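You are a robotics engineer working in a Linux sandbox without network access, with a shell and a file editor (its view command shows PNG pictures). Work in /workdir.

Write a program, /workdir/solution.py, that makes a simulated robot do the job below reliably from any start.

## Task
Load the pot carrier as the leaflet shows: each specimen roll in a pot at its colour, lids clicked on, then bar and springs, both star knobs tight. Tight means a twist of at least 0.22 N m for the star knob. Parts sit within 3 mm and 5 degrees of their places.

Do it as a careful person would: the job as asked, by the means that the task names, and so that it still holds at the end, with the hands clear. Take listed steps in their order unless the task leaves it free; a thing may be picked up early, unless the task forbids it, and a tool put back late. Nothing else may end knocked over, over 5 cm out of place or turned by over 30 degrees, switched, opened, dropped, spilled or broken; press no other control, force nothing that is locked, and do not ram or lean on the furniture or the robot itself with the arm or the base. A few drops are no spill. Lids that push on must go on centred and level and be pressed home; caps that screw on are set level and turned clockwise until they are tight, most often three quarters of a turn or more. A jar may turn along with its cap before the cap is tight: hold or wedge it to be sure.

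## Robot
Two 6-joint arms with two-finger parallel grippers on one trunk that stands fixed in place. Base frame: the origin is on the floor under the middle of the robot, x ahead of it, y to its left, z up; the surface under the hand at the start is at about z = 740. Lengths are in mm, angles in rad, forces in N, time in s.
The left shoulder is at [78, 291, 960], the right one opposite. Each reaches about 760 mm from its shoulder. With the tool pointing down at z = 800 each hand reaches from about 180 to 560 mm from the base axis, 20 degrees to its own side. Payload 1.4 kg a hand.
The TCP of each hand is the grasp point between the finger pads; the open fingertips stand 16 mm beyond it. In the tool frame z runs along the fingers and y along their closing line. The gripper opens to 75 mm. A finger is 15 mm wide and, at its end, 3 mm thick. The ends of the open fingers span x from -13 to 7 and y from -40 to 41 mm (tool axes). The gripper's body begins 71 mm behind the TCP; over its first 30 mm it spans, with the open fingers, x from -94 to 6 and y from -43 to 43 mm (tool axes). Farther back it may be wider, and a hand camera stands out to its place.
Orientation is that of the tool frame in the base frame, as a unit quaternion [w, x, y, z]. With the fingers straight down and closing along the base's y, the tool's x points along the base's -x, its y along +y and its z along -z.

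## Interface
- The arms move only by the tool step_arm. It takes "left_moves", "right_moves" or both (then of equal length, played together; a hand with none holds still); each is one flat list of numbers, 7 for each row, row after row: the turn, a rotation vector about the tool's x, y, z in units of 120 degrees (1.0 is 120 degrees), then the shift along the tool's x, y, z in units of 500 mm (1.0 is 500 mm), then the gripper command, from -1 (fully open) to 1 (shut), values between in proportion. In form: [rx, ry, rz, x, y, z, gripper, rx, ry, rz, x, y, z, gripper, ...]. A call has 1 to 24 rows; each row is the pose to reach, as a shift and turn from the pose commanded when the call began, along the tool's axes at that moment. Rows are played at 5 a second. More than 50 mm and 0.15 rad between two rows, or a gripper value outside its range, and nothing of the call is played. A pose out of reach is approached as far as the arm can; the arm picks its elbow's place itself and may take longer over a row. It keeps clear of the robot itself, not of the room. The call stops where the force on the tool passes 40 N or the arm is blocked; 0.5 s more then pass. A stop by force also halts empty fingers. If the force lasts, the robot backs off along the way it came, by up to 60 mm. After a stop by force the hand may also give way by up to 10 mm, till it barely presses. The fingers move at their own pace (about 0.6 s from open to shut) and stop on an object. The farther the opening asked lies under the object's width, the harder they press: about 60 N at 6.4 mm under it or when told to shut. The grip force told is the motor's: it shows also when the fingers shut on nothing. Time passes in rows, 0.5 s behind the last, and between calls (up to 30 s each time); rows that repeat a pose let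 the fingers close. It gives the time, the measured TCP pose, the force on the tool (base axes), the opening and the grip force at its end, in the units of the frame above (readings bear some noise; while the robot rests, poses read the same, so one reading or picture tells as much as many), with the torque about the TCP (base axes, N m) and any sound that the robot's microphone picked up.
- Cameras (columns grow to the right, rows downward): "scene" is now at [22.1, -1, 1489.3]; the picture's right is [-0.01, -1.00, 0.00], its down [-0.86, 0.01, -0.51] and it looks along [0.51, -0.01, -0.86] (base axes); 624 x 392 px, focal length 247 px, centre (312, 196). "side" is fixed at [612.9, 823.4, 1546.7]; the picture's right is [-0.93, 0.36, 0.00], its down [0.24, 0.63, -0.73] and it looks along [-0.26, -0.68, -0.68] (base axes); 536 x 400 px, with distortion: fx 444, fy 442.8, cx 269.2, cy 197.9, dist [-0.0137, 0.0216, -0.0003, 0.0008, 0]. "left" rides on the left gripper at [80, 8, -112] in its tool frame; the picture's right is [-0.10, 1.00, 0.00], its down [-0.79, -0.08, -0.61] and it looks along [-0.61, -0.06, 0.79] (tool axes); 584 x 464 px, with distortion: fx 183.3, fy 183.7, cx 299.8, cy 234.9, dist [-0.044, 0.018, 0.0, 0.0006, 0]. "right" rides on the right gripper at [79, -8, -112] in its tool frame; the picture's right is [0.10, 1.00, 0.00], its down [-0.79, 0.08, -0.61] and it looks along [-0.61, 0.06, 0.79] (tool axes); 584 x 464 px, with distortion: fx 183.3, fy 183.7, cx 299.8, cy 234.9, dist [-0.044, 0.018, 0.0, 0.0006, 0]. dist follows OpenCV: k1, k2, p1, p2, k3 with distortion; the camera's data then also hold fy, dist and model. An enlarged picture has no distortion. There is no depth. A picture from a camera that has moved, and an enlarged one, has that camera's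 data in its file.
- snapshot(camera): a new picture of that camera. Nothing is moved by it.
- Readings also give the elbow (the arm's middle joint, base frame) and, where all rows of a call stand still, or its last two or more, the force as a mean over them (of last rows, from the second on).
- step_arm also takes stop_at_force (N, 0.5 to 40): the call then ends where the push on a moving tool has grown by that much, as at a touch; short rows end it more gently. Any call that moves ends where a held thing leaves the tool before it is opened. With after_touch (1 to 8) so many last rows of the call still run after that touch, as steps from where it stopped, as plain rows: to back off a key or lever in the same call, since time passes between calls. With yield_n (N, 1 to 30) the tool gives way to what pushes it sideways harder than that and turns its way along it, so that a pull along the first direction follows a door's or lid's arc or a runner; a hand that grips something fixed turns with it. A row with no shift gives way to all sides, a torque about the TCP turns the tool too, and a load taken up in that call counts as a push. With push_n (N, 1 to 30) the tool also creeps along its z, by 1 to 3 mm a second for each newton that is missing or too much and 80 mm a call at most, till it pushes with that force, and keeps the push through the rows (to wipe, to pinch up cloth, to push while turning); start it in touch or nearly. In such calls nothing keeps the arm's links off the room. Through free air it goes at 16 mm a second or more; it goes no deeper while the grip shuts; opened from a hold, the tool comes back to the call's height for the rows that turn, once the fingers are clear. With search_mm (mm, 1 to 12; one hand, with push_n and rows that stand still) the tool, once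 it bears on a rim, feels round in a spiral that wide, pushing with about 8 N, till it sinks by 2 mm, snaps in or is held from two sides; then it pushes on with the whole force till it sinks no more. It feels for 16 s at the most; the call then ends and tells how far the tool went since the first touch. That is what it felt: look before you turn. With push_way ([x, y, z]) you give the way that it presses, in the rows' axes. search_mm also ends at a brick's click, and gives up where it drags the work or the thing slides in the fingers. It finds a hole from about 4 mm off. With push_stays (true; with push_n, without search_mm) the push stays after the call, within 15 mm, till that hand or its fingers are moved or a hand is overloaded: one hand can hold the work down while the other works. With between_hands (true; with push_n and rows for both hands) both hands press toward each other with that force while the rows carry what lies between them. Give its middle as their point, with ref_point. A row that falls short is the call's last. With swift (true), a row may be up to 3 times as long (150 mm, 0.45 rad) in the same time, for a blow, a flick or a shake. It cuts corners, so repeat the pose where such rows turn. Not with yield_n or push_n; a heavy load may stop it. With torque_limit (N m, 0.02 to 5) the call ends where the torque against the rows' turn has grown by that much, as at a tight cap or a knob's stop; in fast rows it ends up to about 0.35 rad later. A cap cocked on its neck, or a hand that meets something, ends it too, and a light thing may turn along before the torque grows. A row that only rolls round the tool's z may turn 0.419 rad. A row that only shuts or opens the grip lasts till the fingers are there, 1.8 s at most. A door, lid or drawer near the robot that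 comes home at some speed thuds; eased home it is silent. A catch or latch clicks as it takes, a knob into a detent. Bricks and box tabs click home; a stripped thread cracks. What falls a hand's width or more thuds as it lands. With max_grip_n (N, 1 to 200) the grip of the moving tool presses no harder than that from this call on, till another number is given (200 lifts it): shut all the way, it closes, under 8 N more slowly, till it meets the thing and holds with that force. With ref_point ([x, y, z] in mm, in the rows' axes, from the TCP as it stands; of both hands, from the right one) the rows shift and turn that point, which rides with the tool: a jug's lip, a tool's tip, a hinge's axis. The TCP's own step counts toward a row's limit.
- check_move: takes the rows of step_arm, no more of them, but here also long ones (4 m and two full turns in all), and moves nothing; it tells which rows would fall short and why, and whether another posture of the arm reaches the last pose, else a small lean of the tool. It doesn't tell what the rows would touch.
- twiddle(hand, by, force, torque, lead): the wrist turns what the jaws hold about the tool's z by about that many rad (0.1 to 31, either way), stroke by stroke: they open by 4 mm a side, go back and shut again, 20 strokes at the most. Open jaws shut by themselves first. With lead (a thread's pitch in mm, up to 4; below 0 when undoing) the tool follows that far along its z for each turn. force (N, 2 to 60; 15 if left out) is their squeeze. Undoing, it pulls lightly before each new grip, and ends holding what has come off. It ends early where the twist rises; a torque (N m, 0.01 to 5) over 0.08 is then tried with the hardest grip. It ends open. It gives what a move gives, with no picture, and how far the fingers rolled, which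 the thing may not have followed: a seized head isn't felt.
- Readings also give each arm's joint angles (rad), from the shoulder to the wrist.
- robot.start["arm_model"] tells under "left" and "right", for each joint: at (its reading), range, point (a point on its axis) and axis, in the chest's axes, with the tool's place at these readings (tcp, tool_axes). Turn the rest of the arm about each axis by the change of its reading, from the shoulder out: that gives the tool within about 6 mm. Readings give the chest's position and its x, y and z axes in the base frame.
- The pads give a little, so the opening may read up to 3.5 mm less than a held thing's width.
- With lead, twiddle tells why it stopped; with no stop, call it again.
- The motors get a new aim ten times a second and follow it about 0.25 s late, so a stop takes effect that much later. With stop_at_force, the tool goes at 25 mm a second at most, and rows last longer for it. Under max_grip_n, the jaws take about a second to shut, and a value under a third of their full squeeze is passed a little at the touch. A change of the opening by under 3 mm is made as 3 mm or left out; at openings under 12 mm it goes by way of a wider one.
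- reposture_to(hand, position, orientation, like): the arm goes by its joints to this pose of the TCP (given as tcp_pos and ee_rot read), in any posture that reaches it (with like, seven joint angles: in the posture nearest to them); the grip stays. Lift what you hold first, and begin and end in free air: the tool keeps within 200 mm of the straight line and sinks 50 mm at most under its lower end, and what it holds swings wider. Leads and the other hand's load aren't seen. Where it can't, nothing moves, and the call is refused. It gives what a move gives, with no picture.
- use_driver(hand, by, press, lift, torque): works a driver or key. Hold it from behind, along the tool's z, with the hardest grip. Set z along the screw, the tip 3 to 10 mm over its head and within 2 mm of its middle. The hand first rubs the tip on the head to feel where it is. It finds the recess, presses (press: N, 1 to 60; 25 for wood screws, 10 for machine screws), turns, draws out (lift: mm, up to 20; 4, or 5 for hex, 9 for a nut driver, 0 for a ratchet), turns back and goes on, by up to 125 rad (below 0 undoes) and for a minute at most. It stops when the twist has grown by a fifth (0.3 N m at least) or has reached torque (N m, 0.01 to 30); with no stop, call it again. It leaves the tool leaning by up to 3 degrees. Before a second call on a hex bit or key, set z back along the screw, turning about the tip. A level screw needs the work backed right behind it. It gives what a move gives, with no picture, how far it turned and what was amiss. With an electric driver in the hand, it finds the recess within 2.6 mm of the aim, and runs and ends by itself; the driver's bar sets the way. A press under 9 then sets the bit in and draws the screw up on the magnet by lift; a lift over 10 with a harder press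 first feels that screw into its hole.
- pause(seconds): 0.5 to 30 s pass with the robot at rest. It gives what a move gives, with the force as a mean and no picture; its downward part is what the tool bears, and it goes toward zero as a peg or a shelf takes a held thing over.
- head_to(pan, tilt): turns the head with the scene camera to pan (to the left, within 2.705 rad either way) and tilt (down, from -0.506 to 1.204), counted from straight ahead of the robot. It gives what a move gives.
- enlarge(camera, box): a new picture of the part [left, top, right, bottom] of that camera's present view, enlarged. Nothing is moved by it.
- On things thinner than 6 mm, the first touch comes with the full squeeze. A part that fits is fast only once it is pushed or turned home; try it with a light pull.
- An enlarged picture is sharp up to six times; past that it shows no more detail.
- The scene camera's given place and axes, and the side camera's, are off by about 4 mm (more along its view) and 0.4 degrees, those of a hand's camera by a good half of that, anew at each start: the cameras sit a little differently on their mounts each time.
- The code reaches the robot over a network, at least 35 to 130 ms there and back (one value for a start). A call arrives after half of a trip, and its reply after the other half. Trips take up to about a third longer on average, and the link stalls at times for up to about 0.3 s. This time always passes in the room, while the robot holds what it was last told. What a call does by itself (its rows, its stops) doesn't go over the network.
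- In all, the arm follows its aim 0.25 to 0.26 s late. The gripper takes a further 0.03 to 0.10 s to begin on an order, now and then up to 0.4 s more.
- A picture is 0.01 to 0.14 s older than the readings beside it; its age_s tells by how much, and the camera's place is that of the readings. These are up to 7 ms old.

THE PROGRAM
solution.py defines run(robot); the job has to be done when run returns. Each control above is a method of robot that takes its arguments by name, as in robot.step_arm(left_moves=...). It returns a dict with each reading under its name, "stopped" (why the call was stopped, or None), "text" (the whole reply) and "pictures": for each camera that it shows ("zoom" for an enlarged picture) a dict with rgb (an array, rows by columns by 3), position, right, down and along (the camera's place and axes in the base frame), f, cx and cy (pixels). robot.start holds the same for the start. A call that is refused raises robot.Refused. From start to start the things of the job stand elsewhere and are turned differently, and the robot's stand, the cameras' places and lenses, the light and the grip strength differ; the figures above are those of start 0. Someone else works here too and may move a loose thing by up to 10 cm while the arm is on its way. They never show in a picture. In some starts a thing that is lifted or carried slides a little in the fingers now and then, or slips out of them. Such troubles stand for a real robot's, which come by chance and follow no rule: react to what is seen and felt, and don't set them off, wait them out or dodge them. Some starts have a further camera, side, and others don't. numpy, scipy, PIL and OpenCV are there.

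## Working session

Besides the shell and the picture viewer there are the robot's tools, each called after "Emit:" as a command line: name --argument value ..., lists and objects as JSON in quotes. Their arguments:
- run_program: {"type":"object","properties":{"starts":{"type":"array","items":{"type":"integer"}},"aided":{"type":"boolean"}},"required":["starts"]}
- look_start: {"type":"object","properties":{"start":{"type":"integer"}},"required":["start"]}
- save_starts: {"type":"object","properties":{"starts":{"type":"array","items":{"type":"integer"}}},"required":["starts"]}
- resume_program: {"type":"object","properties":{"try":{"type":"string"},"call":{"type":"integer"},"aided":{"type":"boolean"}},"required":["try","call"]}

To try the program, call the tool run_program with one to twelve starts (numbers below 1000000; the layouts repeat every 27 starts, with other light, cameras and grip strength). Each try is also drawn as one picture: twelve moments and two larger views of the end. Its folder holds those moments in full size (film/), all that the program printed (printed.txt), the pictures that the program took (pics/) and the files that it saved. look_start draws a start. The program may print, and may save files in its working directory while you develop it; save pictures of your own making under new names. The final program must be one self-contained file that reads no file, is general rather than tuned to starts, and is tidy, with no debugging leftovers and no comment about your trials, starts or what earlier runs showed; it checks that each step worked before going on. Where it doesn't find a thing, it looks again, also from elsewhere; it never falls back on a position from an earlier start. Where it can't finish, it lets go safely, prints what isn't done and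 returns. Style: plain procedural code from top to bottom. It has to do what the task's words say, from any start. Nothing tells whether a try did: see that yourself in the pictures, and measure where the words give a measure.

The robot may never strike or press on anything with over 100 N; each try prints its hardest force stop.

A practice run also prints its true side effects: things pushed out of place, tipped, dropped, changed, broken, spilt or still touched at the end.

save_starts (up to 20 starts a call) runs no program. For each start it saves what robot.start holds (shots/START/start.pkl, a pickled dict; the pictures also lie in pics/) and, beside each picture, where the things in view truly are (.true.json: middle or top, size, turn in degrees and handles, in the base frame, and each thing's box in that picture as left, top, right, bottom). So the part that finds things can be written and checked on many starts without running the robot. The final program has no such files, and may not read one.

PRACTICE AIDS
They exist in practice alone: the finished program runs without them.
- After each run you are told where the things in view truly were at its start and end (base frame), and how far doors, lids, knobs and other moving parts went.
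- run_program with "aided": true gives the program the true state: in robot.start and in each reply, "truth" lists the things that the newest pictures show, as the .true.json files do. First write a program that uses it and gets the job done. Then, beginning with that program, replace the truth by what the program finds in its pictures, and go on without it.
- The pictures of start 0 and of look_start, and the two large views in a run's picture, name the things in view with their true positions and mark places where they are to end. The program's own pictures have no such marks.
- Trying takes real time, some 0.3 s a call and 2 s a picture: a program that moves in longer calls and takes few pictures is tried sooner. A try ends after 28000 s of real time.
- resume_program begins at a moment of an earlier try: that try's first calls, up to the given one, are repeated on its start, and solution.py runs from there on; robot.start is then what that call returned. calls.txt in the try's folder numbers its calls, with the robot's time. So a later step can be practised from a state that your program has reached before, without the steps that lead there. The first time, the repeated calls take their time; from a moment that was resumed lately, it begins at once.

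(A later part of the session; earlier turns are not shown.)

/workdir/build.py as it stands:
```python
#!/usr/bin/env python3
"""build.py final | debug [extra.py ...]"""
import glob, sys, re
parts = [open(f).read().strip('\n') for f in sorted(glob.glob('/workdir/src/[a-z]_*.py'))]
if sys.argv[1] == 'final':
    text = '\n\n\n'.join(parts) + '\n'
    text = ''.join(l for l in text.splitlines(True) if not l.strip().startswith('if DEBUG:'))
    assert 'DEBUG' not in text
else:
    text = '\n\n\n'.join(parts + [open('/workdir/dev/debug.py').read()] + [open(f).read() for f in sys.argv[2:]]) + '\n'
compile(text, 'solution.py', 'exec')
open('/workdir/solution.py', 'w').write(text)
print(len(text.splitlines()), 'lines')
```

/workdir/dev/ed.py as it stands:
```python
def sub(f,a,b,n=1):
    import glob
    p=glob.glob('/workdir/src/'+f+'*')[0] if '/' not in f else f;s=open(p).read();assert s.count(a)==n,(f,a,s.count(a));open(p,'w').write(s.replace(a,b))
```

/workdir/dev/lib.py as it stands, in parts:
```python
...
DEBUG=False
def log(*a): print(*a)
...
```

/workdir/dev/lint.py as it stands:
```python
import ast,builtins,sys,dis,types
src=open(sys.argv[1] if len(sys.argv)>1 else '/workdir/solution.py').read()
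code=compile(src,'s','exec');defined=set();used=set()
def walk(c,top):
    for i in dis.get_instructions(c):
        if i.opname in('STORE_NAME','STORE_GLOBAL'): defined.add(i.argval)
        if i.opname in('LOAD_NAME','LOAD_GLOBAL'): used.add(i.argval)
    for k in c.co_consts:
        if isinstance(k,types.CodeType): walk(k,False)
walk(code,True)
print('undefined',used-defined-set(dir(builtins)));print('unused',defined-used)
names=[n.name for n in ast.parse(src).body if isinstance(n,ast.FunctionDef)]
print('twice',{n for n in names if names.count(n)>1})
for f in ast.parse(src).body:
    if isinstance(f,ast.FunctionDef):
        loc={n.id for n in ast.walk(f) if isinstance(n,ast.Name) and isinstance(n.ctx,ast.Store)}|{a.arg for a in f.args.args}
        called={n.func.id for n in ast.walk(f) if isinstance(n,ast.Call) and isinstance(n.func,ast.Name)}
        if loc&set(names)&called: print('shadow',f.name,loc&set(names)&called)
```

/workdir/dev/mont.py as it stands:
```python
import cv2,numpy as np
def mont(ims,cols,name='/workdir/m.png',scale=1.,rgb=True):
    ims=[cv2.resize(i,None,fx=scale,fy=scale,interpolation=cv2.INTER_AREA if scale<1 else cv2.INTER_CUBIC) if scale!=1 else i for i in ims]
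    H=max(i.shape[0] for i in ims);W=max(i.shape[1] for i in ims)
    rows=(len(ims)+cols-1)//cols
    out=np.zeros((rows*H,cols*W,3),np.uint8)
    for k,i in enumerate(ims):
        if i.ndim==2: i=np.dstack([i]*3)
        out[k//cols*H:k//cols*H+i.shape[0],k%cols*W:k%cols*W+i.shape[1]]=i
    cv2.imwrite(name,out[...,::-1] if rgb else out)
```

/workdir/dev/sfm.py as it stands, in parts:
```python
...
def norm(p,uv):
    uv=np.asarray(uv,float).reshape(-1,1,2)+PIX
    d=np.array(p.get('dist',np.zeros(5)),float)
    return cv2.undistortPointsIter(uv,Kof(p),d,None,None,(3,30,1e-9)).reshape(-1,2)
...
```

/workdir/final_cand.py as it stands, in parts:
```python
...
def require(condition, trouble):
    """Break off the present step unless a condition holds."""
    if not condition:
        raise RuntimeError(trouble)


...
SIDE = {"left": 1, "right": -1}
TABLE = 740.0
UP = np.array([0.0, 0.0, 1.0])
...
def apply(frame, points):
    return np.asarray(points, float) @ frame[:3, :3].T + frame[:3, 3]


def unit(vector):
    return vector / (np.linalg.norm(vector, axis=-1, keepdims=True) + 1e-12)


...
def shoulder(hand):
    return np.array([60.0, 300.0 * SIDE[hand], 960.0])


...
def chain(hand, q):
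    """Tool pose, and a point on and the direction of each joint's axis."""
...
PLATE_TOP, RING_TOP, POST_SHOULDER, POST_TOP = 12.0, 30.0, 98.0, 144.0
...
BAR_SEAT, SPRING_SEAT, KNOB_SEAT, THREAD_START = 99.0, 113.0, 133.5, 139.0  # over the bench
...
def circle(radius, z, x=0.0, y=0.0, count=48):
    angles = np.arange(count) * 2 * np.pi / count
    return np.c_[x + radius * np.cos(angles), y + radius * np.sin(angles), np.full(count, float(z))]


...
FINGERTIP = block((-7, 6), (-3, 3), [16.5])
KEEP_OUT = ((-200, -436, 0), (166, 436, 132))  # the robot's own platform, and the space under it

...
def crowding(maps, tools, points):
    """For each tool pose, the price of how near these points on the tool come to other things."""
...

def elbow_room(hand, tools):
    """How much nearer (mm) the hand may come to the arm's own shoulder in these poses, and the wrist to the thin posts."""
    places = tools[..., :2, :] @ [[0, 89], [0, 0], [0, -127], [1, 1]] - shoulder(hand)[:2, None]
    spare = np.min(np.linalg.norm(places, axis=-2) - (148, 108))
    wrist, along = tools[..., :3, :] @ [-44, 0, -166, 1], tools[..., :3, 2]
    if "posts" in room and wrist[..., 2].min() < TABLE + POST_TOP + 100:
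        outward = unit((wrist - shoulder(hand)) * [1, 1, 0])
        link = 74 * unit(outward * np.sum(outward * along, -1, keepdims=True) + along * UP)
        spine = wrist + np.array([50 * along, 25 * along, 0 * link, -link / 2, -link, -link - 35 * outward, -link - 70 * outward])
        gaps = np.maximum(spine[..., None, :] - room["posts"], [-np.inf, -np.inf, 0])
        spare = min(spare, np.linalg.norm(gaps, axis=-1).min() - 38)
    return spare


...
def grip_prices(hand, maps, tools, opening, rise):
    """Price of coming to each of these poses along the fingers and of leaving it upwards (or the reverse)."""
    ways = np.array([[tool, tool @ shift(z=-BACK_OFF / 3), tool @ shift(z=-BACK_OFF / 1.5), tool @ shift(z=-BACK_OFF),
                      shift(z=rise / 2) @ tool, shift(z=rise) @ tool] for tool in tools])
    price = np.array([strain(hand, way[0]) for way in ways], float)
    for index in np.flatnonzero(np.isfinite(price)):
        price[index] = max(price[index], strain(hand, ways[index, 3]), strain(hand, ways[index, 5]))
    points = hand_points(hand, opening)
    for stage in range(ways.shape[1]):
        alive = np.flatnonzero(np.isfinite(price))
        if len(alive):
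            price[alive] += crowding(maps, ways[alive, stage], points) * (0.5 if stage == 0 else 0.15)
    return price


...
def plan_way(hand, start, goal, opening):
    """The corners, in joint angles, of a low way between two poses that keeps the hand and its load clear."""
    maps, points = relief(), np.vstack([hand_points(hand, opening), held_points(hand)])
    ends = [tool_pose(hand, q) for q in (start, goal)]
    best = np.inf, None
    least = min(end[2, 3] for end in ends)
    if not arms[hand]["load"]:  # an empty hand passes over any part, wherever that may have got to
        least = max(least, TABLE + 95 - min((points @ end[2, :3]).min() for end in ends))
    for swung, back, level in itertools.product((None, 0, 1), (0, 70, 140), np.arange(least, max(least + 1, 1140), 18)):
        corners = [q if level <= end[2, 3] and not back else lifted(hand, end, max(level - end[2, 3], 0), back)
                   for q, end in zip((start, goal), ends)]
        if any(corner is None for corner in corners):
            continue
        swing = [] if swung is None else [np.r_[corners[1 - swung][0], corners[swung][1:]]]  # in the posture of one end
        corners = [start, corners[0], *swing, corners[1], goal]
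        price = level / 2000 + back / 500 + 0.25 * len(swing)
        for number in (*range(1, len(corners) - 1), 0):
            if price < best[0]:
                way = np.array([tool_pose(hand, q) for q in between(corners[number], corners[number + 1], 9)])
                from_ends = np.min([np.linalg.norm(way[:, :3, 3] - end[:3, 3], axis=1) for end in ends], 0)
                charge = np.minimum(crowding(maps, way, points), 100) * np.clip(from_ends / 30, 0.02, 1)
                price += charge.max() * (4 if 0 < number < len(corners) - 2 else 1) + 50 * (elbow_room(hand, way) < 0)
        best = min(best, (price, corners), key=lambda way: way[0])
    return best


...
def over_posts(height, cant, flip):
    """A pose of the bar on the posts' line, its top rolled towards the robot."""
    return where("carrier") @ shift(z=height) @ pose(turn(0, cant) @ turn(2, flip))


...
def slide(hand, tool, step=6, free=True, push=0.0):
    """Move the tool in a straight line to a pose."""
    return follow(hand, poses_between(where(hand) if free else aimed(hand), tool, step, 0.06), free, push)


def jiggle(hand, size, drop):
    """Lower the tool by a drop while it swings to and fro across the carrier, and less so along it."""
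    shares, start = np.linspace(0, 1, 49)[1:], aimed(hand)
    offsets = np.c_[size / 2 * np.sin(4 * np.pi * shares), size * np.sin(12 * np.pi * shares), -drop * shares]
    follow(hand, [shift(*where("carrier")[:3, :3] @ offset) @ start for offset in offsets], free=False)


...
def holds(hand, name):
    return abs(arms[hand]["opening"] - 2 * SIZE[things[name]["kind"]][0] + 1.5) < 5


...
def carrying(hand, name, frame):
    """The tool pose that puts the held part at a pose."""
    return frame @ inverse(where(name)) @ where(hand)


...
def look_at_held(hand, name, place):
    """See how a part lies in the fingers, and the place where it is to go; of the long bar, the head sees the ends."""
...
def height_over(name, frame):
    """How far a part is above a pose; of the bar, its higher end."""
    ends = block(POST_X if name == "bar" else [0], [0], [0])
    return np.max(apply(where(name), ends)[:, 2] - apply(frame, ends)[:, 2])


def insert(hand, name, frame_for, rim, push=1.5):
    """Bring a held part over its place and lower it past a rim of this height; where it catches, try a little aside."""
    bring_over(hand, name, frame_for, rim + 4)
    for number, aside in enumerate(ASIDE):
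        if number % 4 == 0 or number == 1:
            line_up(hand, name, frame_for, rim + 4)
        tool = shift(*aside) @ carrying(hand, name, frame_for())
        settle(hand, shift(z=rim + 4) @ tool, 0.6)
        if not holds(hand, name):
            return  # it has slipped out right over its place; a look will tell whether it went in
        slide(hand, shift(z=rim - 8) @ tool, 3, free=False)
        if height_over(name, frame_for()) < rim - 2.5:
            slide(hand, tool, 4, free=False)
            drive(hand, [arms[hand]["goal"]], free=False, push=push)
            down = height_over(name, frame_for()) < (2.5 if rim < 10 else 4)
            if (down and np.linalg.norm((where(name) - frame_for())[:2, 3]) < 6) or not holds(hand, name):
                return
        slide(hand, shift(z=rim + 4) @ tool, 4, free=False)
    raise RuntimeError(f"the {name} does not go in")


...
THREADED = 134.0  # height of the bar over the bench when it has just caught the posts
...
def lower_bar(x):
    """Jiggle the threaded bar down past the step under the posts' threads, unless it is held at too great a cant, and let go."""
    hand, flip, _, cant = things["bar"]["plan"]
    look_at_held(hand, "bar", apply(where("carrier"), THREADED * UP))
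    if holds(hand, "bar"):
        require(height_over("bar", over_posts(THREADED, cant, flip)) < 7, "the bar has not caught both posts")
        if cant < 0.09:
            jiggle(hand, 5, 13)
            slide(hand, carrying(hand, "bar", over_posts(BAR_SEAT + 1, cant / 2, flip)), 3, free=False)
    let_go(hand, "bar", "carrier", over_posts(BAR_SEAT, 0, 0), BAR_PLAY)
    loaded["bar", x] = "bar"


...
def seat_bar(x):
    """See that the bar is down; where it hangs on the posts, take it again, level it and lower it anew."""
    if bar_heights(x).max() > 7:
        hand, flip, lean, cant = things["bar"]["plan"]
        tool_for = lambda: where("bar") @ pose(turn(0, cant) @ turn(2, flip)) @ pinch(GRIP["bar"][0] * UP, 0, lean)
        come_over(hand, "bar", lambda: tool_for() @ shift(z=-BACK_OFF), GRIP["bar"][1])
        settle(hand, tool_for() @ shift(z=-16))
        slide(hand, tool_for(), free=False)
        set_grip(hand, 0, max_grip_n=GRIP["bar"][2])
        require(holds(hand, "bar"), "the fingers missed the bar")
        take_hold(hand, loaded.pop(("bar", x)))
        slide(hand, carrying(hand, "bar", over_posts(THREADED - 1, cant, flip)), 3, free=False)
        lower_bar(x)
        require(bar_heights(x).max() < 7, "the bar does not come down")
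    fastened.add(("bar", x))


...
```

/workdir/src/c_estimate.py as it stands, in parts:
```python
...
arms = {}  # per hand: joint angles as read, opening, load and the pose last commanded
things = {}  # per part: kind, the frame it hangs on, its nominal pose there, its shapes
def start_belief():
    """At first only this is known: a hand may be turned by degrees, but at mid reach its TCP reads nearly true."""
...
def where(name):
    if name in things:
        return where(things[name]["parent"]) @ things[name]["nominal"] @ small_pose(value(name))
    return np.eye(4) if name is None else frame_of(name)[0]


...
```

```bash
cd /workdir && cat > /tmp/ed13.py <<'EOF'
exec(open('dev/ed.py').read())
sub('e_plan', '''KEEP_OUT = (''', '''WRIST_MOTOR = np.vstack([circle(33, x, count=12)[:, ::-1] for x in (40, 60, 80, 98)])  # in the frame of the link that bears it
KEEP_OUT = (''')
sub('e_plan', '''def elbow_room(hand, tools):
    """How much nearer (mm) the hand may come to the arm's own shoulder in these poses, and the wrist to the thin posts."""
    places = tools[..., :2, :] @ [[0, 89], [0, 0], [0, -127], [1, 1]] - shoulder(hand)[:2, None]
    spare = np.min(np.linalg.norm(places, axis=-2) - (148, 108))
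    wrist, along = tools[..., :3, :] @ [-44, 0, -166, 1], tools[..., :3, 2]
    if "posts" in room and wrist[..., 2].min() < TABLE + POST_TOP + 100:
        outward = unit((wrist - shoulder(hand)) * [1, 1, 0])
        link = 74 * unit(outward * np.sum(outward * along, -1, keepdims=True) + along * UP)
        spine = wrist + np.array([50 * along, 25 * along, 0 * link, -link / 2, -link, -link - 35 * outward, -link - 70 * outward])
''', '''def wrist_frames(hand, tools):
    """For these tool poses, the frames of the link before the hand: x along the axis of the joint between them, z up the link."""
    wrist, along = tools[..., :3, :] @ [-44, 0, -166, 1], tools[..., :3, 2]
    across = np.cross(UP, unit((wrist - shoulder(hand)) * [1, 1, 0]))
    axis = unit(np.cross(along, across))
    return np.stack([axis, across, np.cross(axis, across), wrist], -1)


def arm_crowding(hand, maps, tools, points):
    """The price of how near points on a tool, or the motor that stands out from its wrist, come to other things."""
    return np.maximum(crowding(maps, tools, points), crowding(maps, wrist_frames(hand, tools), WRIST_MOTOR))


def elbow_room(hand, tools):
    """How much nearer (mm) the hand may come to the arm's own shoulder in these poses, and the wrist to the thin posts."""
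    places = tools[..., :2, :] @ [[0, 89], [0, 0], [0, -127], [1, 1]] - shoulder(hand)[:2, None]
    spare = np.min(np.linalg.norm(places, axis=-2) - (148, 108))
    if "posts" in room and np.min(tools[..., 2, :] @ [-44, 0, -166, 1]) < TABLE + POST_TOP + 100:
        (axis, across, up, wrist), along = np.moveaxis(wrist_frames(hand, tools), -1, 0), tools[..., :3, 2]
        forearm = [74 * up + length * np.cross(UP, across) for length in (0, 35, 70)]
        spine = wrist + np.array([50 * along, 25 * along, 70 * axis, 35 * axis, 0 * up, 37 * up, *forearm])
''')
sub('e_plan', '''price[alive] += crowding(maps, ways[alive, stage], points) *''', '''price[alive] += arm_crowding(hand, maps, ways[alive, stage], points) *''')
sub('e_plan', '''charge = np.minimum(crowding(maps, way, points), 100)''', '''charge = np.minimum(arm_crowding(hand, maps, way, points), 100)''')
sub('h_handle', '''            down = height_over(name, frame_for()) < (2.5 if rim < 10 else 4)
''', '''            down = height_over(name, frame_for()) < (2.5 if rim < 10 else 4)
            if down and name == "bar":  # with one end on top of a post it swings in the fingers, which they do not feel
                look_at_held(hand, name, frame_for()[:3, 3])
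                down = height_over(name, frame_for()) < 7
''')
sub('i_job', '''    look_at_held(hand, "bar", apply(where("carrier"), THREADED * UP))
    if holds(hand, "bar"):
        require(height_over("bar", over_posts(THREADED, cant, flip)) < 7, "the bar has not caught both posts")
        if cant < 0.09:
            jiggle(hand, 5, 13)
            slide(hand, carrying(hand, "bar", over_posts(BAR_SEAT + 1, cant / 2, flip)), 3, free=False)
        if DEBUG: log(''', '''    if holds(hand, "bar") and cant < 0.09:
        jiggle(hand, 5, 13)
        slide(hand, carrying(hand, "bar", over_posts(BAR_SEAT + 1, cant / 2, flip)), 3, free=False)
        if DEBUG: log(''')
sub('i_job', '''        slide(hand, carrying(hand, "bar", over_posts(THREADED - 1, cant, flip)), 3, free=False)
        lower_bar(x)''', '''        slide(hand, carrying(hand, "bar", over_posts(THREADED - 1, cant, flip)), 3, free=False)
        look_at_held(hand, "bar", apply(where("carrier"), THREADED * UP))
        require(height_over("bar", over_posts(THREADED, cant, flip)) < 7 or not holds(hand, "bar"), "the bar is not on both posts")
        lower_bar(x)''')
EOF
python3 /tmp/ed13.py && ./build.py debug && cd dev && cat > t28.py <<'EOF'
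from lib import *
import numpy as np
for h in SIDE: arms[h]={'load':0.,'q':np.array([2.1*SIDE[h],0,.1,-.1,0,0]),'opening':75.}
start_belief()
rng=np.random.default_rng(0)
for k in range(5):
    q=np.array([.3,.5,.2,-1.0,.3,.5])+rng.normal(size=6)*.3
    T,P,A=chain('left',q)
    W=wrist_frames('left',T)
    print(np.round(W[:,3]-P[4],2),np.round(W[:,0]-A[4],3),np.round(W[:,2]-unit(P[3]-P[4]),3), wrist_frames('left',np.array([T,T])).shape)
EOF
python3 t28.py; grep -n "^import\|^from\|exec" lib.py | head
```

```text
2490 lines
[ 0.01  0.04 -0.23] [-0.  0.  0.] [-0. -0. -0.] (2, 3, 4)
[ 0.08  0.1  -0.19] [-0.  0.  0.] [ 0. -0. -0.] (2, 3, 4)
[ 0.18 -0.04 -0.13] [0. 0. 0.] [-0. -0. -0.] (2, 3, 4)
[-0.09 -0.01 -0.21] [-0.  0.  0.] [-0.  0.  0.] (2, 3, 4)
[ 0.11  0.12 -0.16] [-0.  0.  0.] [ 0. -0. -0.] (2, 3, 4)
1:import os;os.environ["OPENBLAS_NUM_THREADS"]=os.environ["OMP_NUM_THREADS"]="1"
2:import glob,pickle,sys,time,os
4:for _f in sorted(glob.glob('/workdir/src/[a-z]_*.py')): exec(compile(open(_f).read(),_f,'exec'))
5:from mont import mont
52:import zlib
```

```bash
cd /workdir/dev && nproc && (for g in "[0,1,2,3,4,5,6]" "[7,8,9,10,11,12,13]" "[14,15,16,17,18,19,20]" "[21,22,23,24,25,26]"; do python3 plantest.py "$g" 0 > /tmp/pt_new_$(echo $g | tr -dc 0-9 | head -c2).txt 2>&1 & done; wait; cat /tmp/pt_new_*.txt | grep -c . ; cat /tmp/pt_new_*.txt | grep -i "inf\|None\|Error\|!" | cut -c1-400)
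```

```text
2
27
0 88 p:1.9L40 p:0.6L35 p:0.4L25 p:2.0L35 r:0.9L25 r:0.9L30! r:0.9R30 r:3.2L45 l:3.4R40 l:2.8R40 l:1.2R30 l:19.6R45b24!>0.6R20 bar:l-28/1b24 s:1.1L30 s:0.9R20 k:2.0L40 st:l45/144 st:r45/144
2 92 p:0.4L20 p:0.1L10 p:0.3L25 p:2.5L40 r:0.5L5 r:0.5L10 r:0.6L15 r:0.8L25 l:0.7L20 l:0.6R25 l:0.6R25 l:15.7R25! bar:l12/0b44 s:1.3L35 s:1.1R10 k:0.0L10 st:l10/216 st:r10/216
3 88 p:3.5L5>1.5R35 p:3.0L45 p:1.1L35 p:4.8L55>1.3R35 r:1.1R35 r:0.9R25 r:0.7R20 r:1.6R35 l:0.7R30 l:0.9R35 l:1.3R30 l:[inf]drag130b36t65>1.5R35 bar:r-20/0b27 s:2.1R40 s:0.8R15 k:1.5R40 st:l45/126 st:r35/144
5 106 p:1.0R35 p:3.5L45B25 p:1.4L40 p:8.2L60 r:1.4L35 r:2.5L40 r:3.2L10>1.1R35 r:3.2L0>1.2R35 l:6.1R45 l:1.4R35 l:[inf]drag70b55t50>1.8R35b25 l:[inf]drag100b25t55>2.8R35 bar:r36/14b24 s:3.3R0>1.3L35 s:1.1R30 k:2.6R0>0.6L35 st:l60/126 st:r45/126
18 96 p:3.0L10>1.0R35 p:2.9R45 p:2.7L45 p:7.9L75b26>2.3R40 r:2.2L40 r:3.0R40b25 r:1.1R35 r:3.0L0>1.0R30 l:2.7R40 l:1.0R35 l:1.3R35 l:[inf]drag100b36t65>3.1R40 bar:r36/13b30 s:4.5R50 s:1.1R30 k:3.9R50 st:l50/108 st:r45/126
19 75 p:1.2R35 p:1.4L40 p:0.6L35 p:1.9L25 r:1.0L30 r:1.1L35 r:0.8R25 r:3.3R45 l:1.6R35 l:1.5R35 l:[18.8]drag70b56t50>0.8R30 l:[inf]drag70b40t65>2.6R35b24 bar:r-28/0b30 s:3.7R45 s:0.9R20 k:3.3R45 st:l35/126 st:r35/144
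7 75 p:0.3L15 p:0.2L0 p:0.4L0 p:0.8L30 r:0.5L0 r:0.5L0 r:0.6L5 r:0.6L10 l:0.5L10 l:3.5L50>0.3L5 l:1.2L25 l:[inf]drag100b38t65>2.9L40 bar:l0/0b67 s:1.1L25 s:1.4L30 k:0.0L5 st:l0/216 st:l25/144
12 85 p:0.5L30 p:0.5L25 p:2.1L40 p:13.7L55>0.3L15 r:0.6L10 r:0.6L15 r:0.8L25 r:1.0L30! l:3.4R40 l:0.9R35 l:0.9R25 l:[16.4]drag170b69t60>0.4R15 bar:l28/0b39 s:0.7L10 s:0.9R15 k:0.4L30 st:l15/180 st:r25/144
```

```bash
cd /workdir && cd dev && sed -i "s#glob.glob('/workdir/src/\[a-z\]_\*.py')#glob.glob(os.environ.get('SRC','/workdir/src')+'/[a-z]_*.py')#" lib.py && (SRC=/workdir/src_bak13 python3 plantest.py "[0,2,5,12]" 0 > /tmp/pt_old_a.txt 2>&1 & SRC=/workdir/src_bak13 python3 plantest.py "[18,11,23,19]" 0 > /tmp/pt_old_b.txt 2>&1 & wait); python3 - <<'EOF'
import glob
def rd(p):
    d={}
    for f in glob.glob(p):
        for l in open(f):
            w=l.split()
            if w and w[0].isdigit(): d[int(w[0])]=w[2:]
    return d
o,n=rd('/tmp/pt_old_*.txt'),rd('/tmp/pt_new_*.txt')
for s in sorted(o): print(s,[(a,b) for a,b in zip(o[s],n[s]) if a!=b])
EOF
```

```text
0 []
2 []
5 []
11 [('l:0.9R25', 'l:1.1R25')]
12 []
18 []
19 [('l:[17.0]drag70b56t50>0.8R30', 'l:[18.8]drag70b56t50>0.8R30')]
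23 []
```

```bash
cd /workdir && ./build.py final && python3 dev/lint.py && cp solution.py final_cand2.py && ./build.py debug
```

```text
2379 lines
undefined set()
unused {'run'}
twice set()
2490 lines
```

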